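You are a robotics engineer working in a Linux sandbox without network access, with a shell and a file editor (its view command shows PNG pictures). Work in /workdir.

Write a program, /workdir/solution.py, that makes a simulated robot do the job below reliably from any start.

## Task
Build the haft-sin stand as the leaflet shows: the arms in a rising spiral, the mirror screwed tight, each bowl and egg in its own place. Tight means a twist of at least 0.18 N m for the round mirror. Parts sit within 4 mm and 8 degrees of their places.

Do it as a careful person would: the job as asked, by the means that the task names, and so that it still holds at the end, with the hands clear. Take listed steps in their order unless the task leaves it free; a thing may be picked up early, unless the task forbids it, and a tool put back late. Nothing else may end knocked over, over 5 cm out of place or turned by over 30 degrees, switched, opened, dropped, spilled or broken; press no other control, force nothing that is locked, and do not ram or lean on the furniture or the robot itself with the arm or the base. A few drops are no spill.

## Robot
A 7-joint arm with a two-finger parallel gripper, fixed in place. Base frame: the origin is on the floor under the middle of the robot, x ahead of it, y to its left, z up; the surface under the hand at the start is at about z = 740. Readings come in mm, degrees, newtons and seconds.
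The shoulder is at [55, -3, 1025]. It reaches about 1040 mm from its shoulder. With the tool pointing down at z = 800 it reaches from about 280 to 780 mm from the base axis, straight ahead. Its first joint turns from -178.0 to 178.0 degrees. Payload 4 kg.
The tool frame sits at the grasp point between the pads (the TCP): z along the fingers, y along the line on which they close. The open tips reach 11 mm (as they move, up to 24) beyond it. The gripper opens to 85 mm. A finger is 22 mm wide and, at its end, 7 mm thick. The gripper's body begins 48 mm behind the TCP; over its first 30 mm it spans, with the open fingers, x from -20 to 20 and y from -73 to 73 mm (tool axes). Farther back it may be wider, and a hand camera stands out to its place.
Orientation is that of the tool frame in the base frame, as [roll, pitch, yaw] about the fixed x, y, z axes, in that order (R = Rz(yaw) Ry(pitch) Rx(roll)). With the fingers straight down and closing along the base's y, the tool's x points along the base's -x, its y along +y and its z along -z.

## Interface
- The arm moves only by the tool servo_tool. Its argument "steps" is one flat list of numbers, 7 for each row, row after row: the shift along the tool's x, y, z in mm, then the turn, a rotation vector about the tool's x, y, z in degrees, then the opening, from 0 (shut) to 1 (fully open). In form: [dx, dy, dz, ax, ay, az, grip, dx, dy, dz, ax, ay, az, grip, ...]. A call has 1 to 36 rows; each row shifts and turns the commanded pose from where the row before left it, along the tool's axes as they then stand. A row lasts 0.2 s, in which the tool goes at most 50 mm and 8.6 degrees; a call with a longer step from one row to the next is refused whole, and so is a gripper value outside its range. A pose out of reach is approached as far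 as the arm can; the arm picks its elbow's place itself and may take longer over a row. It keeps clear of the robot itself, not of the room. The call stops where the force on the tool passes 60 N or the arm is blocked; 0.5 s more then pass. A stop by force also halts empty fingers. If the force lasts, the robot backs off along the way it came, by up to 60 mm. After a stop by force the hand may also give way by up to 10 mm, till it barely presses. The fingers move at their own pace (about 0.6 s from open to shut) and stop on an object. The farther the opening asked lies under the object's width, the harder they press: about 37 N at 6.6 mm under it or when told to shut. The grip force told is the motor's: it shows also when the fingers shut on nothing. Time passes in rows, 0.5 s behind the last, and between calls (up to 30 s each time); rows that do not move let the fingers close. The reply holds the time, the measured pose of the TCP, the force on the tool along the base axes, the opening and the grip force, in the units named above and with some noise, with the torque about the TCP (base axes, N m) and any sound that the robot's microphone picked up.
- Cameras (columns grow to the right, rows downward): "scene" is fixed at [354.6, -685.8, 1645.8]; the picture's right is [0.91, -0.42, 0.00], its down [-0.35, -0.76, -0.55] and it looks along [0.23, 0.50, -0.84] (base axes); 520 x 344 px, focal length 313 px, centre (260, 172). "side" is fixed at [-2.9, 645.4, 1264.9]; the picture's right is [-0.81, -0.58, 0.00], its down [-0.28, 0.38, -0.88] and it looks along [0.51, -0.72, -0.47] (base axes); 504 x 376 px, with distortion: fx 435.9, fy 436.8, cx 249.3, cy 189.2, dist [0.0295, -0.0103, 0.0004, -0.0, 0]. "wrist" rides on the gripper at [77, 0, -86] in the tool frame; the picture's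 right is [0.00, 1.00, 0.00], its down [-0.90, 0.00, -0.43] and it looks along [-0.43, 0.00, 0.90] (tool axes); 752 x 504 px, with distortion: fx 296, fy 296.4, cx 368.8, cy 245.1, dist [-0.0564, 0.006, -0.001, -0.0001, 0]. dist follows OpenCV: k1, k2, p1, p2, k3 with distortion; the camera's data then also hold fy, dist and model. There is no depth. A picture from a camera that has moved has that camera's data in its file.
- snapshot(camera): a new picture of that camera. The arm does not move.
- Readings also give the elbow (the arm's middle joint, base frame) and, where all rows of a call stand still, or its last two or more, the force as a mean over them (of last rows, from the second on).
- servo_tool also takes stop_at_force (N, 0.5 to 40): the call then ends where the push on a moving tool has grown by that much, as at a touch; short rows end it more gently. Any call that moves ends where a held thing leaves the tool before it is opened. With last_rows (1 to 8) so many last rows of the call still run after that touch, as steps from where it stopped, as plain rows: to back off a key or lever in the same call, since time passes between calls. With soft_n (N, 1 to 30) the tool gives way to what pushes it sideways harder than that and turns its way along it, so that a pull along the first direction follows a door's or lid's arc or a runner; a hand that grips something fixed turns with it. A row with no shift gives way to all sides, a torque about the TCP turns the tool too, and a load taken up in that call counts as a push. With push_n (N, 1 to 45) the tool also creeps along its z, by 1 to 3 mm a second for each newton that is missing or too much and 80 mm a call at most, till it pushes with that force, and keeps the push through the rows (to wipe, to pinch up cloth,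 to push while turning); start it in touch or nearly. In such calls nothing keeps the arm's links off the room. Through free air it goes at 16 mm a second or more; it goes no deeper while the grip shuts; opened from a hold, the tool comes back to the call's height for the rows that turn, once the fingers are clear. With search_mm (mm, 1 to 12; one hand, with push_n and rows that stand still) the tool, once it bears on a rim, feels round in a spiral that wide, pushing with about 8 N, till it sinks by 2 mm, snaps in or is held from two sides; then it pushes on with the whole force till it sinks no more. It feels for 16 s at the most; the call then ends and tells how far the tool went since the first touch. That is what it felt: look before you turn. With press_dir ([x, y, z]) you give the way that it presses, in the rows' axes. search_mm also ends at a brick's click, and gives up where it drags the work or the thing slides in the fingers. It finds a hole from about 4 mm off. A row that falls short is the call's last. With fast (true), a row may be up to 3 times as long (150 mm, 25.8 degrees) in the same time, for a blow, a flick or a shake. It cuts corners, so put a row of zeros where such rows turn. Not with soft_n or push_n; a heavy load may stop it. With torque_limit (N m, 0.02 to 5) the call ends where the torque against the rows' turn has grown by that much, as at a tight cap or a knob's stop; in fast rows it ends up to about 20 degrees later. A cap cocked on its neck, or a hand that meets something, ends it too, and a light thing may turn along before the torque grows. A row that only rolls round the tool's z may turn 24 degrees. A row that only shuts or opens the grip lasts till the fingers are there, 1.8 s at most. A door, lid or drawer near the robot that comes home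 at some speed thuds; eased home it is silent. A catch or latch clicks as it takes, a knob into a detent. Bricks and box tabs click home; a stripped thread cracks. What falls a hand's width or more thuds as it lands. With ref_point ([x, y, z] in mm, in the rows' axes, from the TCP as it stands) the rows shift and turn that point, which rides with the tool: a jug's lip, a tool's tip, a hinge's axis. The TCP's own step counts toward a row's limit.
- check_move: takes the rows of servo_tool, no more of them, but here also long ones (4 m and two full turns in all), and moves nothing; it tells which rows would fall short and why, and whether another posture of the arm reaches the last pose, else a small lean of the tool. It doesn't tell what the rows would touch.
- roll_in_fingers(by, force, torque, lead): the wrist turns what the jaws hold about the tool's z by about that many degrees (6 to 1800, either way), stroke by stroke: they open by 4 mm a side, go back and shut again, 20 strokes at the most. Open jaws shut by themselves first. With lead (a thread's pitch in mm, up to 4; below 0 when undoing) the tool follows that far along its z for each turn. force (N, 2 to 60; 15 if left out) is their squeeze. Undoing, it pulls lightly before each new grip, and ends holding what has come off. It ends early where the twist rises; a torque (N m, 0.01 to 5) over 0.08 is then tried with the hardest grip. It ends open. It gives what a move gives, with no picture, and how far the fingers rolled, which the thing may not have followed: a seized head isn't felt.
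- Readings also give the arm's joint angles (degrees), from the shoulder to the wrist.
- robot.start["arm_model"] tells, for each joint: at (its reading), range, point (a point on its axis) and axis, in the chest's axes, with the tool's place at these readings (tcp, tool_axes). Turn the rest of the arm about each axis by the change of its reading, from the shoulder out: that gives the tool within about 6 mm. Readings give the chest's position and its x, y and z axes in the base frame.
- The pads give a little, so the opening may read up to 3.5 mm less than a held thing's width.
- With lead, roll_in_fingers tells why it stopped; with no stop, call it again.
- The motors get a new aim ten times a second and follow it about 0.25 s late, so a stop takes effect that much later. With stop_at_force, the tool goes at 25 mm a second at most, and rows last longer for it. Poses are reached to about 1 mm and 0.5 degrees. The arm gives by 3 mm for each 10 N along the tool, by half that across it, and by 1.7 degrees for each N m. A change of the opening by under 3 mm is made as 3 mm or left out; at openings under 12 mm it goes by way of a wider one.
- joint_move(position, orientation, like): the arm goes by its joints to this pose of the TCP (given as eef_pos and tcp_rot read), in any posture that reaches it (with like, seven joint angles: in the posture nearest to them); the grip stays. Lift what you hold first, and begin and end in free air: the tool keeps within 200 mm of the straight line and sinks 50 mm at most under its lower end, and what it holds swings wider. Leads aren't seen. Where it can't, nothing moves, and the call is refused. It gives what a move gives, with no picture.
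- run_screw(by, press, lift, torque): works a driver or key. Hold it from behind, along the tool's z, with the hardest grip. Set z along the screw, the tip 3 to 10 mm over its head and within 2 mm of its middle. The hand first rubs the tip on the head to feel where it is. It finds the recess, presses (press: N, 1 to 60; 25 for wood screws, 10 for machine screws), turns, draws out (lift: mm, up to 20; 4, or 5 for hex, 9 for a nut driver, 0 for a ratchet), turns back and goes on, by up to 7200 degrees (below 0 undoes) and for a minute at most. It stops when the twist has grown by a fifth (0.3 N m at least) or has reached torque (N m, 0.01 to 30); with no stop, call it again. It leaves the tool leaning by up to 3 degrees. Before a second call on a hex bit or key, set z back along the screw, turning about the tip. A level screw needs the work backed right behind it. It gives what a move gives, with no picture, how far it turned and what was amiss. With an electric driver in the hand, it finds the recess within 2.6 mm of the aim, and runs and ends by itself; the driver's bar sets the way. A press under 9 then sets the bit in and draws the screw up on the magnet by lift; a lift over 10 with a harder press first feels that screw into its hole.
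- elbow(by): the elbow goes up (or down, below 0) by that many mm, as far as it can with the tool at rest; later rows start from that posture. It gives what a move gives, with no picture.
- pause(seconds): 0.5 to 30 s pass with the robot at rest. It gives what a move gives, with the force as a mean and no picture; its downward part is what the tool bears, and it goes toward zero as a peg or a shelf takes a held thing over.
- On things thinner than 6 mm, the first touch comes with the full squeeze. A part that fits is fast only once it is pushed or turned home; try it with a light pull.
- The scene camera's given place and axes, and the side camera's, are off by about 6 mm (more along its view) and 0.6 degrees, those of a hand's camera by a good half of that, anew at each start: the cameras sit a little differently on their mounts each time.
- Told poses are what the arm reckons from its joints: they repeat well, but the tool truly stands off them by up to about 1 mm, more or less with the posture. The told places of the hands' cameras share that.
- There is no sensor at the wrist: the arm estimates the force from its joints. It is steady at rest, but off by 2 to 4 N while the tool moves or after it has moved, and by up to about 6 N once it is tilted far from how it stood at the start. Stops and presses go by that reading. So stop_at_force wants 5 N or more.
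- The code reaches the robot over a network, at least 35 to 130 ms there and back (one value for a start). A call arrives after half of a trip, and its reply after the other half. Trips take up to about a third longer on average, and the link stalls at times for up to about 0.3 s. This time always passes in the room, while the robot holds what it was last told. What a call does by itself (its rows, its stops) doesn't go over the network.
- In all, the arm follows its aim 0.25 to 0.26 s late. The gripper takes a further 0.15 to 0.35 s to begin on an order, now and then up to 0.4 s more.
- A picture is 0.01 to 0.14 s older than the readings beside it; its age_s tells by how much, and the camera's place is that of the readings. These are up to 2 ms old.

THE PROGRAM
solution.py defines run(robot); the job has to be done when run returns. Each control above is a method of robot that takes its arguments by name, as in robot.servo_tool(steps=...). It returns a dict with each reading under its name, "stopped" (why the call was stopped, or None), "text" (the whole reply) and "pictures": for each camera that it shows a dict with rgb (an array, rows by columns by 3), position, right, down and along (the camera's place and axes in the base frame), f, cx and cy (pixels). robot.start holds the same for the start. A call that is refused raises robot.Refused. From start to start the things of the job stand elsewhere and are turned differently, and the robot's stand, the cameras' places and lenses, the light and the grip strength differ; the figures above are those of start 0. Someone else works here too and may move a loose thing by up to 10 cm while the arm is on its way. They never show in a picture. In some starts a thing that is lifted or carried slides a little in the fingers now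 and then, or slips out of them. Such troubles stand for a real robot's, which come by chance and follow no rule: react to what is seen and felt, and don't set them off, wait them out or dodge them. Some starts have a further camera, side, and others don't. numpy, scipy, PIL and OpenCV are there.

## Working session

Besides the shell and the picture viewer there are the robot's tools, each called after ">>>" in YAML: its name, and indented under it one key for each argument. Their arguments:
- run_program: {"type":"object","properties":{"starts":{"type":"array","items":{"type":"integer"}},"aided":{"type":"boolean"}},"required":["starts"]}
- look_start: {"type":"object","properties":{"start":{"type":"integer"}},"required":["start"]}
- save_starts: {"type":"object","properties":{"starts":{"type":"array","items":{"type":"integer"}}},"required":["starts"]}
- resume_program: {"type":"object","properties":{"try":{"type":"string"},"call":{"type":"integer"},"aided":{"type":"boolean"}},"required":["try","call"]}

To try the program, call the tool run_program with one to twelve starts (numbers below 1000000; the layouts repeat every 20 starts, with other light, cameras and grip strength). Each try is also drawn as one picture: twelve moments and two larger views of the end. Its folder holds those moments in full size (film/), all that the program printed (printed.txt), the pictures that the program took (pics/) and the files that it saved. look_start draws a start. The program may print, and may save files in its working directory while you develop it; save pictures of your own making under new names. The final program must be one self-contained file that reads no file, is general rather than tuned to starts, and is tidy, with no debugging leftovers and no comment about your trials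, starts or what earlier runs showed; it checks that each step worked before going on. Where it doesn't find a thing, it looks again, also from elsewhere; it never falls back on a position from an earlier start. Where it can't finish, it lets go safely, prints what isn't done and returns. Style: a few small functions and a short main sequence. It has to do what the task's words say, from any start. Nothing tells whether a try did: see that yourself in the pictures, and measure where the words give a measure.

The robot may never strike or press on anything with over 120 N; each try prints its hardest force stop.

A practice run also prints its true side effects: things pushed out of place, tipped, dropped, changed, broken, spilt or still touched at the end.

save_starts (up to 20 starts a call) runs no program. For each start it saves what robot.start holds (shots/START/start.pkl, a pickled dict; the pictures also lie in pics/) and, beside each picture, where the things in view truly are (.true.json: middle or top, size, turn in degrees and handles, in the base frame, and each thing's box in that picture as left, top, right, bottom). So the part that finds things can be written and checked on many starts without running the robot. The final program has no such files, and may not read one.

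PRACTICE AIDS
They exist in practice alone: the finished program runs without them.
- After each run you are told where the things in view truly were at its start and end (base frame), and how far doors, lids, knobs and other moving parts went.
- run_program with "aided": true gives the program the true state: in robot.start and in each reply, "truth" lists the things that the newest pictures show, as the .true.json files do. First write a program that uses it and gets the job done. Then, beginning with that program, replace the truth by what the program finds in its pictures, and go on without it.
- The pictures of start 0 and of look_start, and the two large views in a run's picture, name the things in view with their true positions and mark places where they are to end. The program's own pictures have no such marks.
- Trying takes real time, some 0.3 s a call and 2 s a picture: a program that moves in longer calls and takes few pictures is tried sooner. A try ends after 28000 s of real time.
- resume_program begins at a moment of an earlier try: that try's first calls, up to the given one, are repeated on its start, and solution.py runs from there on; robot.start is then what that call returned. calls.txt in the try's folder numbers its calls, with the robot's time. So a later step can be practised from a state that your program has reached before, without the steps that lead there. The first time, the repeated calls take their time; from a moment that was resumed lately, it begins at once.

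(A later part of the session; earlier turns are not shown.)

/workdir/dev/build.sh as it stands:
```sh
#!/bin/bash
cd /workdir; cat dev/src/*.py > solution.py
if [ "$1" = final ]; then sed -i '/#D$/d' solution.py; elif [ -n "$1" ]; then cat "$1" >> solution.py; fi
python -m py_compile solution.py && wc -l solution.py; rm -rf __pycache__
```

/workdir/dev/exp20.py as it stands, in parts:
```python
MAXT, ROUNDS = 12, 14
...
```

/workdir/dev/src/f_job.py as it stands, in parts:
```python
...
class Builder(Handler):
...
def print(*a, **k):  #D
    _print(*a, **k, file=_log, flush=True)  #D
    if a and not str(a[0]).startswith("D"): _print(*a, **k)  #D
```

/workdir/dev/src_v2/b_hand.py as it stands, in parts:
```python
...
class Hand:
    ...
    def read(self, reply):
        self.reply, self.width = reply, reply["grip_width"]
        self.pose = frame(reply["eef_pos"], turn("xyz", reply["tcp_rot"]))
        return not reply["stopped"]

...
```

```bash
cd /workdir/dev/src; cat f_job.py
```

```text
# ---------------------------------------------------------------- planning a grasp

def grasp(shape, side=0, lean=0, depth=None):
    """The tool's pose in the frame of a part that it holds."""
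    x, z, depth = *shape.pinch[:2], depth or shape.pinch[2]
    rotation = pointing(side, lean)
    z = max(z, 1.5 - depth * rotation[2, 2] + 11 * abs(rotation[2, 0]))
    return frame([x, 0, z] + (depth - tip_reach(shape.width)) * rotation[:, 2], rotation)


def grasps(shape):
    if shape is ARM:
        return [grasp(shape, side, lean) for side in (0, 180) for lean in range(-40, 41, 5)]
    if shape is MIRROR:
        return [grasp(shape)]
    return [grasp(shape, 0, lean, depth) for depth in (None, 6) for lean in range(-24, 25, 6)]


def slanting_grasps(shape):
    """Further grasps, for a part that has fallen over."""
    leans = [] if shape is ARM else range(50 if shape is MIRROR else 0, 180, 10)
    return [grasp(shape, 90, sign * lean, 5) for lean in leans for sign in (-1, 1)]


def run_in(part, pose):
    """From how high above this pose the part has to come straight down; it may have to clear the post."""
    return max(17, 895 - pose[2, 3]) if part.shape in (ARM, MIRROR) and pose[2, 3] > 774 else 22


def awkwardness(scene, part, pose, hold):
    """The cost of holding the part at this pose and of going straight up from there; inf if it can't be done."""
    hand, tool = scene.hand, pose @ hold
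    if tool[2, 2] > -0.45 or not (hand.posture(tool) and hand.posture(lifted(tool, run_in(part, pose)), 2.5)):
        return np.inf
    points, solids = hand_points(part.shape.gap), scene.solids(part, tool)
    shut = apply(tool, hand_points(part.shape.width))
    under = max(0, part.shape.lowest(pose) + 1 - shut[:, 2].min())
    if under > 3 or scene.off_slab(np.vstack([shut, apply(tool, points)])) < 2:
        return np.inf
    way = [hand.eased(lifted(tool, height)) for height in (0, 30, 70, 120)]
    room = min(apply(tool, points[points[:, 2] < -45])[:, 2].min() - SLAB,
               *(clearance(apply(p, points), solids) for p in way))
    overhang = (points @ tool[:3, :3].T @ (-scene.base.pose[:3, 0] - 0.36 * UP)).max()  # toward the leaflet
    leaning = 180 - tilt(tool) + norm(change_between(tool, way[-1])[3:])
    return np.inf if room < 1 else max(0, 9 - room) ** 2 + 30 * under + 0.3 * (max(0, overhang - 35) + leaning)


def cheapest(options):
    return min(options, key=lambda option: option[0], default=(np.inf, None))


def easiest(scene, part, pose, hold, yaw=0):
    """The cost and the pose of the easiest among the turns of the part that come to the same.

    Other things being equal, it is the one that has the hand nearest to this yaw.
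    """
    poses = [pose @ upright(0, 0, 0, spin) for spin in range(0, 360, max(10, part.shape.turns.stop))]
    return cheapest((awkwardness(scene, part, p, hold) + 0.005 * abs(scene.hand.polar(p @ hold)[5] - yaw), p)
                    for p in poses)


def costs(scene, parts, goals):
    """For each part, goal and grasp the cost of the move; a shallow grasp costs more."""
    holds = grasps(parts[0].shape)
    picks = [[easiest(scene, part, part.pose, hold)[0] for hold in holds] for part in parts]
    puts = [[easiest(scene, parts[0], goal, hold)[0] for hold in holds] for goal in goals]
    return np.array(picks)[:, None] + np.array(puts) + [6 * hold[2, 3] for hold in holds]


def parking(scene, part, hold):
    """The cost and the pose of the best way to set a part down on the tray.

    If it can't be turned upright at once, it is laid with its top toward the robot, for the next grasp.
    """
    shape, options = part.shape, []
    turns = product((0, 180), [0]) if shape is ARM else product(range(0, 360, 30), (0, 75))
    for angles, spot in product(turns, scene.spots):
        pose = spot @ frame([0, 0, 0], turn("ZX", angles)) @ frame([-shape.pinch[0], 0, 0])
        pose = lifted(pose, TRAY - shape.lowest(pose))
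        radius, azimuth = scene.hand.polar(spot)[:2]
        if scene.room(part, pose) > 6:
            extra = 0.1 * abs(radius - 520) + 3 * angles[1] + 50 * pose[:3, 2] @ unit(azimuth)
            options.append((awkwardness(scene, part, pose, hold) + extra, pose))
    return cheapest(options)


def rescue(scene, part):
    """The cost and the grasp of the best way to get a part onto the tray, however it lies."""
    holds = grasps(part.shape) + slanting_grasps(part.shape)
    picks = [(easiest(scene, part, part.pose, hold)[0], hold) for hold in holds]
    return cheapest((cost + parking(scene, part, hold)[0], hold) for cost, hold in picks if np.isfinite(cost))


# ---------------------------------------------------------------- handling the parts

class Handler:
    """Picks parts up, carries them and sets them down."""

    def __init__(self, robot):
        self.hand = Hand(robot)
        self.scene = Scene(self.hand)
        self.look = self.scene.eye.look
        self.holding, self.held = None, None  # the part in the fingers, and its pose in the tool frame
        self.tried = []                       # parts and their grasps; a new try prefers another grasp

    def locate(self, part, views):
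        score, pose = best_fit(views, part.shape, [part.pose], lattice(6 / len(views)))
        print("D   locate", round(score, 2), round(support(views[-1:], part.shape, pose), 2), change_between(part.pose, pose)[[0, 1, 5]])  #D
        part.pose = pose if support(views[-1:], part.shape, pose) > 0.33 else None
        if part.pose is None:
            raise Trouble(f"{part.name} is not where it was")

    def pick(self, part, hold, yaw=0):
        """Comes down on the part in stages, with a look at each, and grips it."""
        hand, shape = self.hand, part.shape
        cost, part.pose = easiest(self.scene, part, part.pose, hold, yaw)
        print("D pick", part.name, round(cost, 1), hand.polar(part.pose @ hold).round(), hand.reply["time_s"])  #D
        hand.jaws(85)
        hand.travel(lifted(part.pose @ hold, 85))
        views = [self.look()]
        self.locate(part, views)
        hand.jaws(shape.gap)
        for height in 48, 0:
            hand.slide(lifted(part.pose @ hold, height), 4, stop_at_force=10)
            views.append(self.look())
            self.locate(part, views)
        if apart(hand.pose, part.pose @ hold) > 9:
            raise Trouble(f"the fingers do not get down to {part.name}")
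        hand.expect(hand.slide(lifted(part.pose @ hold, max(0, (hand.pose - part.pose @ hold)[2, 3] - 1.5)), 1))
        hand.jaws(0)
        print("D   grip", hand.width, hand.reply["grasp_force"], change_between(part.pose @ hold, hand.pose))  #D
        if abs(hand.width - shape.width) > 3.5:
            raise Trouble(f"the fingers did not get {part.name}")
        self.holding, self.held = part, inv(hold)
        if shape is ARM and part.on_tray():
            self.scene.spots.append(part.pose @ frame([shape.pinch[0], 0, 0]))

    def check_hold(self):
        """Measures how the upright part lies in the fingers, and gives the picture."""
        part, view = self.holding, self.look()
        pose, pivot = view.tool @ self.held, frame([part.shape.pinch[0], 0, part.shape.pinch[1]])
        fits = []
        for shift, swing in ((1.5, 0), (1.5, 5)) if part.shape is ARM else ((0, 0), (1.5, 0)):  # the likelier first
            slips = [pose @ pivot @ nudge([0, 0, z, 0, 5 * k, 0]) @ inv(pivot)
                     for z in np.arange(-14, 3, 1.5) for k in range(-swing, swing + 1)]
            play = shift, 0.5, 1.5, 0, swing, 0
            fits.append(best_fit([view], part.shape, slips, lattice(2 * shift), play, starts=4))
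        score, part.pose = fits[int(fits[1][0] > fits[0][0] + 0.05)]
        print("D   hold", np.round([f[0] for f in fits], 2).tolist(), change_between(pose, part.pose)[[0, 1, 2, 4]], self.hand.width)  #D
        if score < 0.28 or abs(self.hand.width - part.shape.width) > 5:
            raise Trouble(f"{part.name} is not held well")
        self.held = inv(view.tool) @ part.pose
        return view

    def carry(self, goal):
        """Takes the held part to this pose, over the table and as low as the things on the way allow."""
        hand, part, tool = self.hand, self.holding, goal @ inv(self.held)
        body = np.vstack([hand_points(part.shape.width), apply(self.held, part.shape.edges[0, ::10])])
        solids, margin = self.scene.solids(part, tool, np.inf), 30 if self.scene.arms[0].placed else 110
        first, last = hand.polar(hand.pose), hand.polar(tool)
        bend = first + (last - first) * (0.3 if first[0] < last[0] else 0.7)
        bend = [min(bend[0], 660), bend[1], min(first[2], last[2])]
        way = hand.route([first, np.r_[bend, first[3:]], np.r_[bend, last[3:]], last], [50, 5, np.inf, 20, 25, 40])
        for _ in range(2):
            way = [lifted(pose, headroom(apply(hand.eased(pose), body), solids, margin)) for pose in way]
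        heights = [max(pose[2, 3] for pose in way[max(0, k - 1):k + 2]) for k in range(len(way))]
        print("D   carry", np.round(heights).astype(int).tolist())  #D
        hand.rise(heights[0])
        for pose, height in zip(way[1:], heights[1:]):
            hand.fly(lifted(pose, height - pose[2, 3]))
            drop_test(self, part, [p is pose for p in way].index(True) / (len(way) - 1))  #D
        hand.expect(hand.slide(tool, stop_at_force=14))

    def lower(self, goal):
        """Lowers the held part slowly till it bears on something; gives how far that is above the goal."""
        hand, tool = self.hand, goal @ inv(self.held)
        while (above := hand.pose[2, 3] - tool[2, 3]) > -6:
            stage = above - 34 if above > 46 else 12 if above > 23 else -12
            if not hand.slide(lifted(tool, stage), 1, stop_at_force=9):
                break
        print("D   lower", round(hand.pose[2, 3] - tool[2, 3], 1), change_between(tool, hand.pose), hand.reply["ft_force"], bool(hand.reply["stopped"]))  #D
        if hand.width < self.holding.shape.width / 2:
            raise Trouble(f"{self.holding.name} has slipped out")
        return hand.pose[2, 3] - tool[2, 3]

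    def let_go(self, part, rise=60):
        self.holding = None
        self.hand.jaws(part.shape.gap)
        self.hand.expect(self.hand.slide(lifted(self.hand.pose, rise), 10))

    def set_down(self):
        """Puts the held part on a free spot of the tray."""
        part = self.holding
        cost, pose = parking(self.scene, part, inv(self.held))
        if np.isinf(cost):
            raise Trouble(f"there is no spot to set {part.name} down")
        print("D   park", round(cost), round(tilt(pose)), self.hand.polar(pose @ inv(self.held)).round())  #D
        self.carry(lifted(pose, 25))
        self.lower(pose)
        part.pose = pose
        self.let_go(part)

    def move_to_tray(self, part):
        """Takes a part that has fallen, or lies too far off, to a handier spot; or first one that hems it in."""
        near = [p for p in self.scene.known(self.scene.base) if not p.placed and apart(p.pose, part.pose) < 100]
        for mover in sorted(near, key=lambda p: apart(p.pose, part.pose)):
            cost, hold = rescue(self.scene, mover)
            if np.isfinite(cost):
                self.pick(mover, hold)
                self.set_down()
                return
        raise Trouble(f"there is no way to grasp {part.name}")

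    def fetch(self, part, goal):
        """Picks the part up in a grasp that suits the goal; if there is none, it is first set down nearer."""
        if part.pose is None:
            raise Trouble(f"{part.name} is not to be seen")
        options = costs(self.scene, [part], [goal])[0, 0]
        if np.isinf(options.min()):
            self.move_to_tray(part)
            options = costs(self.scene, [part], [goal])[0, 0]
        if np.isinf(options.min()):
            raise Trouble(f"there is no way to put {part.name} in its place")
        choice = np.argmin([cost + 8 * self.tried.count((part, k)) for k, cost in enumerate(options)])
        self.tried.append((part, choice))
        hold = grasps(part.shape)[choice]
        self.pick(part, hold, self.hand.polar(easiest(self.scene, part, goal, hold)[1] @ hold)[5])

    def clear_hand(self):
        """Sets down what is still held, on the tray or else on what is under it, and raises the open hand."""
        hand = self.hand
        hand.rest()
        if self.holding and hand.width > self.holding.shape.width / 2:
            with suppress(Trouble):
                self.set_down()
        if self.holding and hand.width > self.holding.shape.width / 2:
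            hand.slide(lifted(hand.pose, TABLE - hand.pose[2, 3]), 8, stop_at_force=9)
        self.holding = None
        if not hand.opening:
            hand.jaws(min(85, hand.width + 20))
        hand.rise(TRANSIT)
        hand.jaws(85)


# ---------------------------------------------------------------- building the stand

class Builder(Handler):
    tight = False

    def insert(self, place):
        """Brings the held part to a place, given in the frame of the base, and seats it."""
        hand, part, base = self.hand, self.holding, self.scene.base
        rise = run_in(part, base.pose @ place)
        print("D insert", hand.polar(base.pose @ place @ inv(self.held)).round(), round(awkwardness(self.scene, part, base.pose @ place, inv(self.held)), 1))  #D
        self.carry(lifted(base.pose @ place, rise))
        self.scene.check_base(self.check_hold())
        goal = base.pose @ place
        for _ in range(2):
            hand.expect(hand.slide(lifted(goal @ inv(self.held), rise), 2))
        print("D   hover", change_between(lifted(base.pose @ place @ inv(self.held), rise), hand.pose))  #D
        drop_test(self, part, 2)  #D
        if part.shape is ARM:
            hand.slide(lifted(goal @ inv(self.held), rise - 30), 1, stop_at_force=9)
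            drop_test(self, part, 3)  #D
            self.check_hold()
            if tilt(part.pose) > 5:
                raise Trouble("an arm catches on the post")
        for _ in range(3):
            if self.lower(goal) < 4.5:
                self.holding, part.pose = None, base.pose @ place
                return
            hand.servo([[0] * 6] * 3, push_n=8, search_mm=4, press_dir=(-hand.pose[2, :3]).tolist())
            print("D   search", str(hand.reply["stopped"])[:150])  #D
            goal[:2, 3] = (hand.pose @ self.held)[:2, 3]
        raise Trouble(f"{part.name} does not go home")

    def add(self, part, place):
        """Takes a part to its place on the stand, and looks whether it sits there."""
        base = self.scene.base
        self.fetch(part, base.pose @ place)
        self.insert(inv(base.pose) @ easiest(self.scene, part, base.pose @ place, inv(self.held))[1])
        self.let_go(part)
        score, pose = best_fit([self.look()], part.shape, [part.pose], play=(2, 2, 0, 0, 0, 3))
        print("D   placed", round(score, 2), change_between(part.pose, pose))  #D
        part.placed = score > 0.3 and apart(pose, part.pose) < 3.5
        if not part.placed:
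            raise Trouble(f"{part.name} does not sit in its place")

    def add_arm(self, level):
        """The arm for this level is chosen so that the remaining ones are within reach, too."""
        scene, places = self.scene, [upright(0, 0, 36 + 14 * k, k * 360 / 7) for k in range(level, 7)]
        arms = scene.arms[level:]
        if any(arm.pose is None for arm in arms):
            raise Trouble("an arm is not to be seen")
        table = costs(scene, arms, [scene.base.pose @ place for place in places]).min(2)
        arm = arms[linear_sum_assignment(np.minimum(table, 1000 - np.arange(len(arms))).T)[1][0]]
        scene.arms.remove(arm)
        scene.arms.insert(level, arm)
        self.add(arm, places[0])

    def wound_back(self, pose):
        """Of the mirror's two alike poses, the one from which the wrist can turn it clockwise the farther."""
        yaw = self.hand.polar(pose @ grasp(MIRROR))[5]
        return pose if -15 < yaw <= 165 else pose @ upright(0, 0, 0, 180)

    def stroke(self, free):
        """Turns the mirror clockwise by up to half a turn; True if the twist rises by 0.4 N m.

        free collects the twist that is read while it still turns freely.
        """
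        hand, left, step = self.hand, min(180, self.hand.polar(self.hand.pose)[5] + 165), 30
        while left > 1:
            step = min(step, left)
            hand.expect(hand.servo([[0, 0, 0, 0, 0, step / 4]] * 4, push_n=4))
            left -= step
            twist = hand.twist(3)
            if len(free) > 8 and twist > np.median(free) + 0.15:
                twist = hand.twist(10)
            rise = twist - np.median(free) if len(free) > 8 else 0
            print("D %.2f" % twist, end=" ")  #D
            if rise > 0.4:
                return True
            step = 8 if rise > 0.15 else 30
            free.append(twist)
        return False

    def leave_mirror(self):
        """Lets go, rises clear of the disc, and looks by how much the mirror has lagged behind the fingers."""
        mirror, gripped = self.scene.mirror, self.hand.pose @ self.held
        foot = upright(*self.scene.base.pose[:2, 3], gripped[2, 3], heading(gripped[:, 0]))
        self.let_go(mirror, 82)
        poses = [foot @ upright(0, 0, 0, lag) for lag in range(-10, 51, 5)]
        score, pose = best_fit([self.look()], MIRROR, poses, play=(1, 1, 1, 0, 0, 10))
        lag = change_between(foot, pose)[5]
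        mirror.pose, mirror.placed = foot @ upright(0, 0, 0, lag), score > 0.3
        print("D   mirror", round(score, 2), pose[:3, 3] - foot[:3, 3], "z, lag, facing", np.array([foot[2, 3], lag, (heading(pose[:, 0]) - heading(self.scene.base.pose[:, 0])) % 180 - 90]))  #D
        if not mirror.placed:
            raise Trouble("the mirror is not on the post")
        return lag

    def regrip_mirror(self):
        hand, tool = self.hand, self.wound_back(self.scene.mirror.pose) @ grasp(MIRROR)
        hand.travel(lifted(tool, 82), tool[2, 3] + 82)
        hand.jaws(MIRROR.gap)
        hand.expect(hand.slide(tool, 4, stop_at_force=10))
        hand.jaws(0)
        if abs(hand.width - MIRROR.width) > 3.5:
            raise Trouble("the fingers did not get the mirror")
        self.held = inv(grasp(MIRROR))

    def add_mirror(self):
        """Sets the mirror on the stud and screws it down.

        It counts as tight on two signs in a row: the twist has risen, or the fingers have slipped round it.
        """
        mirror, base, free, signs = self.scene.mirror, self.scene.base, [], 0
        for _ in range(16):
            if mirror.placed:
                self.regrip_mirror()
            else:
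                goal = self.wound_back(base.pose @ upright(0, 0, 138, 168))  # so that it ends facing the front
                self.fetch(mirror, goal)
                self.insert(inv(base.pose) @ goal)
            new = self.stroke(free) + int(self.leave_mirror() > 15)
            signs = signs + new if new else 0
            if signs > 1:
                self.tight = True
                return
        raise Trouble("the mirror does not get tight")

    def build(self):
        """Does what is still to do, in the leaflet's order."""
        scene = self.scene
        for level in range(7):
            if not scene.arms[level].placed:
                self.add_arm(level)
        if not self.tight:
            self.add_mirror()
            scene.inspect()
        for part in scene.bowls + scene.eggs:
            if not part.placed:
                self.add(part, scene.place_of(part))
        scene.inspect()

    def work(self):
        """One round: a look at everything, then a stray part is brought back or the building goes on."""
        self.clear_hand()
        self.scene.find_all()
        strays = [p for p in self.scene.known(self.scene.base) if not p.placed and not p.on_tray()]
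        if strays:
            self.move_to_tray(max(strays, key=lambda part: part.pose[2, 3]))
        else:
            self.build()

    def undone(self):
        missing = [f"{part.name} is not in place" for part in self.scene.parts if not part.placed]
        return list(dict.fromkeys(missing)) + ["the mirror is not tight"] * (not self.tight)


def run(robot):
    builder = Builder(robot)
    debug_start(builder)  #D
    for _ in range(ROUNDS):
        try:
            builder.work()
            if not builder.undone():
                print("The stand is built.")
                return
        except (Trouble, robot.Refused) as trouble:
            print("Trouble:", trouble)
            if debug_trouble(builder): return  #D
    with suppress(Trouble, robot.Refused):
        builder.clear_hand()
    print("Not done:", "; ".join(builder.undone()) or "the last look at the stand failed")
import pickle, os  #D
RESUME, MAXT, _T = None, 5, []  #D
def debug_trouble(b):  #D
    sc = b.scene; print("D time", b.hand.reply["time_s"], b.hand.pose[:3, 3], b.hand.width)  #D
    pickle.dump(dict(parts=[(p.pose, p.placed) for p in [sc.base, *sc.arms, *sc.parts[7:]]], mount=sc.eye.mount, spots=sc.spots, tight=b.tight, held=b.held, opening=b.hand.opening, holding=b.holding and [*sc.arms, *sc.parts[7:]].index(b.holding)), open("state_%.0f.pkl" % b.hand.reply["time_s"], "wb"))  #D
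    _T.append(1); return len(_T) >= MAXT  #D
def debug_start(b):  #D
    if RESUME is None: return  #D
    st, sc = pickle.loads(RESUME), b.scene  #D
    for p, (pose, placed) in zip([sc.base, *sc.parts], st["parts"]): p.pose, p.placed = pose, placed  #D
    sc.eye.mount, sc.eye.calibrated, sc.spots, b.tight, b.held, b.hand.opening = st["mount"], True, st["spots"], st["tight"], st["held"], st["opening"]  #D
    b.holding = None if st["holding"] is None else sc.parts[st["holding"]]  #D
DROPS = {}  #D
def drop_test(self, part, share):  #D
    todo = DROPS.get(part.name)  #D
    if todo and (todo[0] is None or share >= todo[0]):  #D
        if todo[0] is None:  #D
            if share == 2: todo.pop(0)  #D
            return  #D
        todo.pop(0); print("DROP", part.name, round(share, 2), (self.hand.pose @ self.held)[:3, 3])  #D
        self.hand.jaws(min(85, self.hand.width + 8)); self.hand.rest(); self.hand.slide(lifted(self.hand.pose, 40)); self.hand.jaws(0); raise Trouble("test drop")  #D
np.set_printoptions(precision=1, suppress=True, linewidth=200)  #D
def xy(p): return np.array([*p[:2, 3], heading(p[:, 0])])  #D
_log = open("log.txt", "w")  #D
_print = print  #D
def print(*a, **k):  #D
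    _print(*a, **k, file=_log, flush=True)  #D
    if a and not str(a[0]).startswith("D"): _print(*a, **k)  #D
```

```bash
cd /workdir/runs; for s in 61 62 63 70; do ls 038_start$s | tr '\n' ' '; echo; done; head -3 038_start61/calls.txt | cut -c1-200; grep -n -E " 273\.[0-9]" 038_start61/calls.txt | cut -c1-160; grep -n -E " 249[34]\.[0-9]" 038_start62/calls.txt | cut -c1-160; grep -n -E " 307[56]\.[0-9]" 038_start63/calls.txt | cut -c1-160; cat ../dev/exp20.py; ls ../dev/*.py | tr '\n' ' '
```

```text
calls.txt film film.png log.txt pics printed.txt solution.py state_1425.pkl state_2024.pkl state_2627.pkl state_273.pkl state_3233.pkl state_3831.pkl state_4412.pkl state_5004.pkl state_5599.pkl state_6193.pkl state_6787.pkl state_839.pkl 
calls.txt film film.png log.txt pics printed.txt solution.py state_1460.pkl state_2494.pkl state_2928.pkl state_3390.pkl state_3664.pkl state_4152.pkl state_4645.pkl state_5058.pkl state_5494.pkl state_5839.pkl state_6309.pkl state_772.pkl 
calls.txt film film.png log.txt pics printed.txt solution.py state_2199.pkl state_3076.pkl state_3230.pkl state_3390.pkl state_3548.pkl state_3706.pkl state_3868.pkl state_4027.pkl state_4185.pkl state_4343.pkl state_4498.pkl state_498.pkl 
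calls.txt film film.png log.txt pics printed.txt solution.py state_2044.pkl state_250.pkl state_3119.pkl state_3404.pkl state_3662.pkl state_3862.pkl state_4213.pkl state_4510.pkl state_4775.pkl state_5045.pkl state_5276.pkl state_5654.pkl 
1 1.1 s pause
2 1.9 s servo_tool
3 2.7 s servo_tool
125:125 273.3 s servo_tool
1291:1291 2494.0 s servo_tool
1638:1638 3075.9 s servo_tool
MAXT, ROUNDS = 12, 14
_start = debug_start
def debug_start(b):
    rng = np.random.default_rng(int(abs(b.hand.robot.start["pictures"]["wrist"]["rgb"].sum())))
    share = lambda: float(rng.choice([0.2, 0.4, 0.6, 0.8, 0.95, 2]))
    DROPS["an arm"] = [None] * int(rng.integers(0, 7)) + [share()]
    DROPS[str(rng.choice(BOWLS))] = [share()]
    DROPS[str(rng.choice(list(EGG_HOLES)))] = [share()]
    if rng.random() < 0.35: DROPS["the mirror"] = [share()]
    print("PLAN", DROPS)
../dev/collect.py ../dev/crop.py ../dev/ed.py ../dev/exp1.py ../dev/exp20.py ../dev/fit0.py ../dev/geo.py ../dev/leaf.py ../dev/lf.py ../dev/lib.py ../dev/lib0.py ../dev/logf.py ../dev/m1.py ../dev/m2.py ../dev/m3.py ../dev/m4.py ../dev/mont.py ../dev/motion.py ../dev/pl.py ../dev/plan20.py ../dev/probe.py ../dev/snaps.py ../dev/t1.py ../dev/t2.py ../dev/testhead.py ../dev/truth.py ../dev/v1.py ../dev/v10.py ../dev/v11.py ../dev/v12.py ../dev/v13.py ../dev/v14.py ../dev/v15.py ../dev/v2.py ../dev/v3.py ../dev/v4.py ../dev/v5.py ../dev/v6.py ../dev/v7.py ../dev/v8.py ../dev/v9.py ../dev/w1.py ../dev/w10.py ../dev/w11.py ../dev/w12.py ../dev/w13.py ../dev/w14.py ../dev/w15.py ../dev/w16.py ../dev/w17.py ../dev/w18.py ../dev/w19.py ../dev/w2.py ../dev/w20.py ../dev/w21.py ../dev/w22.py ../dev/w23.py ../dev/w24.py ../dev/w25.py ../dev/w26.py ../dev/w27.py ../dev/w28.py ../dev/w29.py ../dev/w3.py ../dev/w30.py ../dev/w4.py ../dev/w5.py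 ../dev/w6.py ../dev/w7.py ../dev/w8.py ../dev/w9.py 
```

```bash
cd /workdir/runs; for s in 61 62 63 70; do echo == $s; grep -n -E "DROP|Trouble|D time" 038_start$s/log.txt | cut -c1-160; done
```

```text
== 61
17:DROP an arm 0.25 [332.2 714.5 776.9]
18:Trouble: test drop
19:D time 273.3 [292.7 688.9 845.2] 0.0
36:Trouble: an arm is not to be seen
37:D time 839.0 [708.6 136.4 951.9] 85.3
54:Trouble: an arm is not to be seen
55:D time 1425.2 [708.1 260.7 939.1] 85.3
72:Trouble: an arm is not to be seen
73:D time 2024.4 [710.6 260.5 934.9] 85.3
90:Trouble: an arm is not to be seen
91:D time 2627.1 [706.6 261.5 939.8] 85.3
108:Trouble: an arm is not to be seen
109:D time 3232.8 [707.2 262.3 938.4] 85.3
126:Trouble: an arm is not to be seen
127:D time 3831.3 [709.7 135.8 950.9] 85.3
144:Trouble: an arm is not to be seen
145:D time 4412.2 [521.  194.  925.7] 85.3
162:Trouble: an arm is not to be seen
163:D time 5004.0 [708.4 261.2 936.8] 85.3
180:Trouble: an arm is not to be seen
181:D time 5599.0 [770.8 199.3 944.7] 85.3
198:Trouble: an arm is not to be seen
199:D time 6192.6 [706.5 262.1 938.1] 85.3
216:Trouble: an arm is not to be seen
217:D time 6786.9 [707.6 259.1 939. ] 85.3
== 62
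85:DROP an arm 3 [428.1 498.6 864.3]
86:Trouble: test drop
87:D time 771.8 [421.9 542.1 930.5] 0.0
149:DROP the mirror 2 [428.3 498.7 894.1]
150:Trouble: test drop
151:D time 1460.2 [428.5 498.7 967. ] 6.1
225:DROP garlic 0.8 [609.7 352.9 829. ]
226:Trouble: test drop
227:D time 2494.0 [608.8 353.6 904.2] 0.0
248:Trouble: garlic is not to be seen
249:D time 2927.9 [ 78.7 464.6 896.1] 85.3
272:Trouble: garlic is not to be seen
273:D time 3389.9 [ 521.3    4.1 1067.9] 85.3
290:Trouble: garlic is not to be seen
291:D time 3663.9 [388.1 109.8 907.8] 85.3
314:Trouble: garlic is not to be seen
315:D time 4152.4 [285.5 667.6 907.3] 85.3
338:Trouble: garlic is not to be seen
339:D time 4645.4 [368.6 178.  953.3] 85.3
360:Trouble: garlic is not to be seen
361:D time 5057.8 [ 76.9 466.2 895.6] 85.3
384:Trouble: garlic is not to be seen
385:D time 5494.1 [ 515.3    3.9 1058.4] 85.3
404:Trouble: garlic is not to be seen
405:D time 5839.4 [541.5 369.  902.8] 85.3
428:Trouble: garlic is not to be seen
429:D time 6308.9 [287.7 665.3 917.9] 85.3
== 63
46:DROP an arm 3 [619.2  95.3 864.7]
47:Trouble: test drop
48:D time 497.8 [629.8  53.1 935.7] 0.0
208:DROP garlic 0.8 [684.7 -31.9 905.2]
209:Trouble: test drop
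210:D time 2198.9 [684.8 -31.7 979.7] 0.0
312:DROP blue egg 0.43 [ 425.1 -189.8  776.7]
313:Trouble: test drop
314:D time 3075.9 [ 422.  -191.4  855.6] 0.0
328:Trouble: there is no way to grasp blue egg
329:D time 3229.6 [ 334.4 -208.6  929.6] 85.2
344:Trouble: there is no way to grasp blue egg
345:D time 3389.8 [ 334.1 -207.7  929.5] 85.2
360:Trouble: there is no way to grasp blue egg
361:D time 3548.3 [ 333.9 -209.6  928.5] 85.2
376:Trouble: there is no way to grasp blue egg
377:D time 3705.9 [ 334.5 -209.1  929.3] 85.2
392:Trouble: there is no way to grasp blue egg
393:D time 3868.5 [ 334.4 -207.7  928.9] 85.2
408:Trouble: there is no way to grasp blue egg
409:D time 4027.0 [ 333.9 -208.1  929.3] 85.2
424:Trouble: there is no way to grasp blue egg
425:D time 4185.4 [ 333.4 -207.7  929.2] 85.2
440:Trouble: there is no way to grasp blue egg
441:D time 4342.7 [ 332.7 -207.7  928.9] 85.2
456:Trouble: there is no way to grasp blue egg
457:D time 4498.1 [ 334.6 -210.5  929. ] 85.2
== 70
17:DROP an arm 0.62 [539.9 160.4 902.1]
18:Trouble: test drop
19:D time 249.7 [529.  118.7 968.9] 0.0
183:DROP samanu 0.67 [ 541.9 -126.2  941.4]
184:Trouble: test drop
185:D time 2043.9 [ 541.5 -126.3 1015.8] 0.0
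311:DROP blue egg 1.0 [437.4 -13.9 856. ]
312:Trouble: test drop
313:D time 3118.7 [436.  -14.7 935. ] 0.0
334:Trouble: blue egg is not to be seen
335:D time 3403.8 [ 524.7  -52.4 1056.9] 85.0
357:Trouble: blue egg is not to be seen
358:D time 3661.8 [ 509.4    0.6 1036.9] 85.0
376:Trouble: blue egg is not to be seen
377:D time 3862.5 [627.6 -28.4 990.4] 85.0
400:Trouble: blue egg is not to be seen
401:D time 4212.8 [ 518.4 -625.7  946.4] 85.0
422:Trouble: blue egg is not to be seen
423:D time 4509.5 [ 514.6  -57.9 1015.2] 85.0
445:Trouble: blue egg is not to be seen
446:D time 4775.1 [ 576.2   35.4 1020.5] 85.0
468:Trouble: blue egg is not to be seen
469:D time 5044.8 [499.1  -5.  997.4] 85.0
489:Trouble: blue egg is not to be seen
490:D time 5276.0 [ 623.9  -27.3 1002.1] 85.0
513:Trouble: blue egg is not to be seen
514:D time 5654.1 [ 359.  -372.2 1012. ] 85.0
```

```bash
cd /workdir; python - <<'E'
st={273:'runs/038_start61/state_273.pkl',2494:'runs/038_start62/state_2494.pkl',3076:'runs/038_start63/state_3076.pkl',3119:'runs/038_start70/state_3119.pkl'}
s="STATES = {\n"+"".join(f" {k}: {open(v,'rb').read()!r},\n" for k,v in st.items())+"}\n"
s+='''MAXT, ROUNDS = 4, 6
_start = debug_start
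def debug_start(b):
    global RESUME
    RESUME = STATES[round(b.hand.reply["time_s"])]
    _start(b)
_build = Builder.build
def build(self):
    print("build reached", [p.name for p in self.scene.parts if p.pose is None])
    if all(p.pose is not None for p in self.scene.parts) and not self.scene.bowls[-1].placed: raise SystemExit_()
    _build(self)
class SystemExit_(Exception): pass
Builder.build = build
_run = run
def run(robot):
    try: _run(robot)
    except SystemExit_: pass
'''
open('dev/exp21.py','w').write(s)
E
dev/build.sh dev/exp21.py; grep -n -E " 3118\.[0-9]" runs/038_start70/calls.txt
```

```text
1365 solution.py
1677:1677 3118.7 s servo_tool
```

>>> resume_program:
  try: "038_start61"
  call: 125

```text
start 61: the program ran to its end; ended at 781 s after 235 calls; force stops 0; side effects: none; picture: runs/039_start61/film.png
truly, at the start (base frame, mm): marble base middle [460.0, 453.0, 814.0], turned -49.0 degrees; ring arm middle [117.0, 606.0, 753.0], turned -137.0 degrees; ring arm middle [158.0, 558.0, 753.0], turned 43.0 degrees; ring arm middle [203.0, 514.0, 753.0], turned -137.0 degrees; ring arm middle [72.0, 651.0, 753.0], turned 43.0 degrees; ring arm middle [194.0, 764.0, 753.0], turned -137.0 degrees; ring arm middle [235.0, 717.0, 753.0], turned 43.0 degrees; ring arm middle [280.0, 672.0, 753.0], turned -137.0 degrees; small bowl of garlic middle [771.0, 198.0, 776.0], turned -45.0 degrees; small bowl of wheat sprouts middle [648.0, 198.0, 774.0], turned -45.0 degrees; small bowl of samanu pudding middle [650.0, 321.0, 762.0], turned -45.0 degrees; small bowl of senjed berries middle [524.0, 198.0, 766.0], turned -45.0 degrees; small bowl of apple middle [708.0, 136.0, 776.0], turned -45.0 degrees; small bowl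 of sumac middle [710.0, 259.0, 766.0], turned -45.0 degrees; small bowl of coins middle [587.0, 259.0, 764.0], turned -45.0 degrees; red painted egg middle [556.0, 63.0, 773.0], turned -45.0 degrees
truly, at the end (base frame, mm): marble base middle [460.0, 453.0, 814.0], turned -49.0 degrees; ring arm middle [117.0, 606.0, 753.0], turned -137.0 degrees; ring arm middle [158.0, 558.0, 753.0], turned 43.0 degrees; ring arm middle [203.0, 514.0, 753.0], turned -137.0 degrees; ring arm middle [72.0, 651.0, 753.0], turned 43.0 degrees; ring arm middle [194.0, 765.0, 753.0], turned -137.0 degrees; ring arm middle [235.0, 717.0, 753.0], turned 43.0 degrees; ring arm middle [280.0, 672.0, 753.0], turned -137.0 degrees; small bowl of garlic middle [771.0, 198.0, 776.0], turned -45.0 degrees; small bowl of wheat sprouts middle [648.0, 198.0, 774.0], turned -45.0 degrees; small bowl of samanu pudding middle [650.0, 321.0, 762.0], turned -45.0 degrees; small bowl of senjed berries middle [524.0, 198.0, 766.0], turned -45.0 degrees; small bowl of apple middle [708.0, 136.0, 776.0], turned -45.0 degrees; small bowl of sumac middle [710.0, 259.0, 766.0], turned -45.0 degrees; small bowl of coins middle [587.0, 259.0, 764.0], turned -45.0 degrees; red painted egg middle [556.0, 63.0, 773.0], turned -45.0 degrees
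build reached []
```

>>> resume_program:
  try: "038_start63"
  call: 1638

```text
start 63: the program crashed; ended at 3083 s after 0 calls; force stops 0; side effects: none; picture: runs/040_start63/film.png
truly, at the start (base frame, mm): marble base middle [569.0, 92.0, 814.0], turned -88.0 degrees; ring arm middle [382.0, 438.0, 753.0], turned -172.0 degrees; ring arm middle [388.0, 375.0, 753.0], turned 8.0 degrees; ring arm middle [400.0, 313.0, 753.0], turned -172.0 degrees; ring arm middle [370.0, 500.0, 753.0], turned 8.0 degrees; ring arm middle [535.0, 524.0, 753.0], turned -172.0 degrees; ring arm middle [542.0, 461.0, 753.0], turned 8.0 degrees; ring arm middle [553.0, 399.0, 753.0], turned -172.0 degrees; small bowl of garlic middle [568.0, -298.0, 776.0], turned -90.0 degrees; small bowl of wheat sprouts middle [481.0, -211.0, 774.0], turned -90.0 degrees; small bowl of samanu pudding middle [569.0, -125.0, 762.0], turned -90.0 degrees; small bowl of senjed berries middle [393.0, -124.0, 766.0], turned -90.0 degrees; small bowl of apple middle [480.0, -298.0, 776.0], turned -90.0 degrees; small bowl of sumac middle [569.0, -212.0, 766.0], turned -90.0 degrees; small bowl of coins middle [481.0, -125.0, 764.0], turned -90.0 degrees; red painted egg middle [320.0, -242.0, 773.0], turned -90.0 degrees
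truly, at the end (base frame, mm): marble base middle [570.0, 92.0, 814.0], turned -88.0 degrees; ring arm middle [594.0, 59.0, 797.0], turned -126.0 degrees; ring arm middle [659.0, 76.0, 825.0], turned -24.0 degrees; ring arm middle [629.0, 137.0, 853.0], turned 78.0 degrees; ring arm middle [576.0, 92.0, 783.0], turned -178.0 degrees; ring arm middle [631.0, 52.0, 811.0], turned -75.0 degrees; ring arm middle [658.0, 114.0, 839.0], turned 27.0 degrees; ring arm middle [591.0, 127.0, 867.0], turned 130.0 degrees; small bowl of garlic middle [695.0, 61.0, 853.0], turned -165.0 degrees; small bowl of wheat sprouts middle [538.0, 91.0, 809.0], turned -60.0 degrees; small bowl of samanu pudding middle [572.0, 28.0, 811.0], turned -68.0 degrees; small bowl of senjed berries middle [642.0, 15.0, 829.0], turned -68.0 degrees; small bowl of apple middle [693.0, 131.0, 867.0], turned -143.0 degrees; small bowl of sumac middle [637.0, 173.0, 871.0], turned -119.0 degrees; small bowl of coins middle [566.0, 157.0, 883.0], turned -78.0 degrees; red painted egg middle [320.0, -242.0, 773.0], turned -90.0 degrees
Traceback (most recent call last):
  File "solution.py", line 1364, in run
    try: _run(robot)
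         ~~~~^^^^^^^
  File "solution.py", line 1302, in run
    debug_start(builder)  #D
    ~~~~~~~~~~~^^^^^^^^^
  File "solution.py", line 1353, in debug_start
    RESUME = STATES[round(b.hand.reply["time_s"])]
             ~~~~~~^^^^^^^^^^^^^^^^^^^^^^^^^^^^^^^
KeyError: 3083
```

```bash
cd /workdir; cat runs/039_start61/log.txt | cut -c1-200; sed -i 's/RESUME = STATES\[round(b.hand.reply\["time_s"\])\]/RESUME = STATES[min(STATES, key=lambda k: abs(k - b.hand.reply["time_s"]))]/' dev/exp21.py; dev/build.sh dev/exp21.py
```

```text
D inspect 0.92 [-0.1 -0.   0. ]
D arm 0.71 [203.4 686.9  43. ]; D arm 0.7 [126.6 528.7  43. ]; D arm 0.69 [ 149.2  636.3 -137. ]; D arm 0.68 [ 40.2 621.2  43. ]; D arm 0.68 [ 235.6  543.9 -137. ]; D arm 0.49 [ 334.1  718.1 -146.4]; 
D   close an arm 0.67 0.36 [264.  668.7 774. ] 0 760 True
D egg 0.89 [600.   17.4   0. ]; D egg 0.85 [555.9  62.8   0. ]; D egg 0.82 [467.1 153.4   0. ]; D egg 0.8 [511.5 108.    0. ]; 
D yellow egg 5; blue egg 9; red egg 4; pink egg 6;
D uts 0.83 [710.3 259.    0. ]; D anu 0.82 [649.8 320.9   0. ]; D jed 0.75 [524.4 197.1   0. ]; D lic 0.71 [586.7 259.2   0. ]; D ple 0.69 [770.8 196.7   0. ]; D mac 0.64 [647.5 196.6   0. ]; D ins 0.
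D sprouts 8; samanu 6; senjed 5; garlic 9; apple 6; sumac 5; coins 6;
D ror 0.53 [624.   95.7 134.2]; 
D pick an arm 5.2 [726.  71. 788. 180.  15. 143.] 479.5
D   locate 0.72 0.72 [-0.2  0.  -0. ]
D   locate 0.73 0.73 [ 0.2  0.1 -0. ]
D   locate 0.69 0.62 [-0.  0.  0.]
D   grip 10.0 36.3 [0.2 0.3 0.3 0.1 0.1 0.1]
D   park 30 0 [773.  80. 774. 180.  15. 143.]
D   carry [805, 805, 805, 805, 805, 805, 805]
D   lower -0.6 [-0.6 -0.   0.8 -0.1 -0.1  0.4] [0.5, 0.8, 1.6] True
D inspect 0.91 [-0.1  0.1  0. ]
D arm 0.72 [ 312.5  702.3 -137. ]; D arm 0.71 [203.4 687.   43. ]; D arm 0.69 [126.7 529.   43. ]; D arm 0.69 [ 149.4  636.3 -137.1]; D arm 0.68 [ 226.7  795.1 -137.4]; D arm 0.68 [ 235.7  544.1 -137.
D   close an arm 0.67 0.67 [252.6 646.2 760. ] 0 746 True
D egg 0.87 [600.7  18.1   0. ]; D egg 0.84 [467.2 153.1   0. ]; D egg 0.84 [555.9  61.9   0. ]; D egg 0.82 [511.5 107.8   0. ]; 
D yellow egg 4; blue egg 15; red egg 3; pink egg 5;
D uts 0.81 [710.3 258.6   0. ]; D anu 0.79 [649.8 320.8   0. ]; D jed 0.76 [587.1 258.8   0. ]; D lic 0.75 [524.5 196.8   0. ]; D ple 0.72 [771.2 196.5   0. ]; D mac 0.66 [647.2 196.4   0. ]; D ins 0.
D sprouts 5; samanu 7; senjed 4; garlic 10; apple 7; sumac 5; coins 1;
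D ror 0.6 [624.1  95.8 135. ]; 
build reached []
1365 solution.py
```

>>> resume_program:
  try: "038_start63"
  call: 1638

```text
start 63: the program ran to its end; ended at 3749 s after 353 calls; force stops 0; side effects: none; picture: runs/041_start63/film.png
truly, at the start (base frame, mm): marble base middle [569.0, 92.0, 814.0], turned -88.0 degrees; ring arm middle [382.0, 438.0, 753.0], turned -172.0 degrees; ring arm middle [388.0, 375.0, 753.0], turned 8.0 degrees; ring arm middle [400.0, 313.0, 753.0], turned -172.0 degrees; ring arm middle [370.0, 500.0, 753.0], turned 8.0 degrees; ring arm middle [535.0, 524.0, 753.0], turned -172.0 degrees; ring arm middle [542.0, 461.0, 753.0], turned 8.0 degrees; ring arm middle [553.0, 399.0, 753.0], turned -172.0 degrees; small bowl of garlic middle [568.0, -298.0, 776.0], turned -90.0 degrees; small bowl of wheat sprouts middle [481.0, -211.0, 774.0], turned -90.0 degrees; small bowl of samanu pudding middle [569.0, -125.0, 762.0], turned -90.0 degrees; small bowl of senjed berries middle [393.0, -124.0, 766.0], turned -90.0 degrees; small bowl of apple middle [480.0, -298.0, 776.0], turned -90.0 degrees; small bowl of sumac middle [569.0, -212.0, 766.0], turned -90.0 degrees; small bowl of coins middle [481.0, -125.0, 764.0], turned -90.0 degrees; red painted egg middle [320.0, -242.0, 773.0], turned -90.0 degrees
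truly, at the end (base frame, mm): marble base middle [570.0, 92.0, 814.0], turned -88.0 degrees; ring arm middle [594.0, 59.0, 797.0], turned -126.0 degrees; ring arm middle [659.0, 76.0, 825.0], turned -24.0 degrees; ring arm middle [629.0, 137.0, 853.0], turned 78.0 degrees; ring arm middle [576.0, 92.0, 783.0], turned -178.0 degrees; ring arm middle [631.0, 52.0, 811.0], turned -75.0 degrees; ring arm middle [658.0, 114.0, 839.0], turned 27.0 degrees; ring arm middle [591.0, 127.0, 867.0], turned 130.0 degrees; small bowl of garlic middle [695.0, 61.0, 853.0], turned -165.0 degrees; small bowl of wheat sprouts middle [538.0, 91.0, 809.0], turned -60.0 degrees; small bowl of samanu pudding middle [572.0, 28.0, 811.0], turned -68.0 degrees; small bowl of senjed berries middle [642.0, 15.0, 829.0], turned -68.0 degrees; small bowl of apple middle [693.0, 131.0, 867.0], turned -143.0 degrees; small bowl of sumac middle [637.0, 173.0, 871.0], turned -119.0 degrees; small bowl of coins middle [566.0, 157.0, 883.0], turned -78.0 degrees; red painted egg middle [480.0, 159.0, 779.0], turned -179.0 degrees
build reached []
The stand is built.
```

>>> resume_program:
  try: "038_start62"
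  call: 1291

```text
start 62: the program ran to its end; ended at 3742 s after 601 calls; force stops 0; side effects: none; picture: runs/042_start62/film.png
truly, at the start (base frame, mm): marble base middle [381.0, 480.0, 814.0], turned -69.0 degrees; ring arm middle [29.0, 612.0, 753.0], turned -136.0 degrees; ring arm middle [70.0, 565.0, 753.0], turned 44.0 degrees; ring arm middle [116.0, 521.0, 753.0], turned -136.0 degrees; ring arm middle [-17.0, 657.0, 753.0], turned 44.0 degrees; ring arm middle [104.0, 771.0, 753.0], turned -136.0 degrees; ring arm middle [146.0, 724.0, 753.0], turned 44.0 degrees; ring arm middle [191.0, 680.0, 753.0], turned -136.0 degrees; small bowl of garlic middle [663.0, 214.0, 776.0], turned -44.0 degrees; small bowl of wheat sprouts middle [540.0, 211.0, 774.0], turned -44.0 degrees; small bowl of samanu pudding middle [540.0, 335.0, 762.0], turned -44.0 degrees; small bowl of senjed berries middle [417.0, 209.0, 766.0], turned -44.0 degrees; small bowl of apple middle [602.0, 151.0, 776.0], turned -44.0 degrees; small bowl of sumac middle [602.0, 274.0, 766.0], turned -44.0 degrees; small bowl of coins middle [478.0, 272.0, 764.0], turned -44.0 degrees; red painted egg middle [451.0, 75.0, 773.0], turned -44.0 degrees
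truly, at the end (base frame, mm): marble base middle [382.0, 480.0, 814.0], turned -69.0 degrees; ring arm middle [459.0, 529.0, 839.0], turned 45.0 degrees; ring arm middle [472.0, 494.0, 825.0], turned -5.0 degrees; ring arm middle [391.0, 521.0, 867.0], turned 148.0 degrees; ring arm middle [423.0, 541.0, 853.0], turned 96.0 degrees; ring arm middle [388.0, 482.0, 783.0], turned -159.0 degrees; ring arm middle [453.0, 462.0, 811.0], turned -56.0 degrees; ring arm middle [415.0, 457.0, 797.0], turned -107.0 degrees; small bowl of garlic middle [124.0, 495.0, 776.0], turned 43.0 degrees; small bowl of wheat sprouts middle [352.0, 469.0, 809.0], turned 37.0 degrees; small bowl of samanu pudding middle [404.0, 420.0, 811.0], turned -44.0 degrees; small bowl of senjed berries middle [474.0, 429.0, 829.0], turned -44.0 degrees; small bowl of apple middle [602.0, 151.0, 776.0], turned -44.0 degrees; small bowl of sumac middle [602.0, 274.0, 766.0], turned -44.0 degrees; small bowl of coins middle [478.0, 272.0, 764.0], turned -44.0 degrees; red painted egg middle [451.0, 75.0, 773.0], turned -44.0 degrees
Trouble: garlic is not where it was
Trouble: garlic is not where it was
Trouble: the fingers do not get down to garlic
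Trouble: the fingers do not get down to garlic
```

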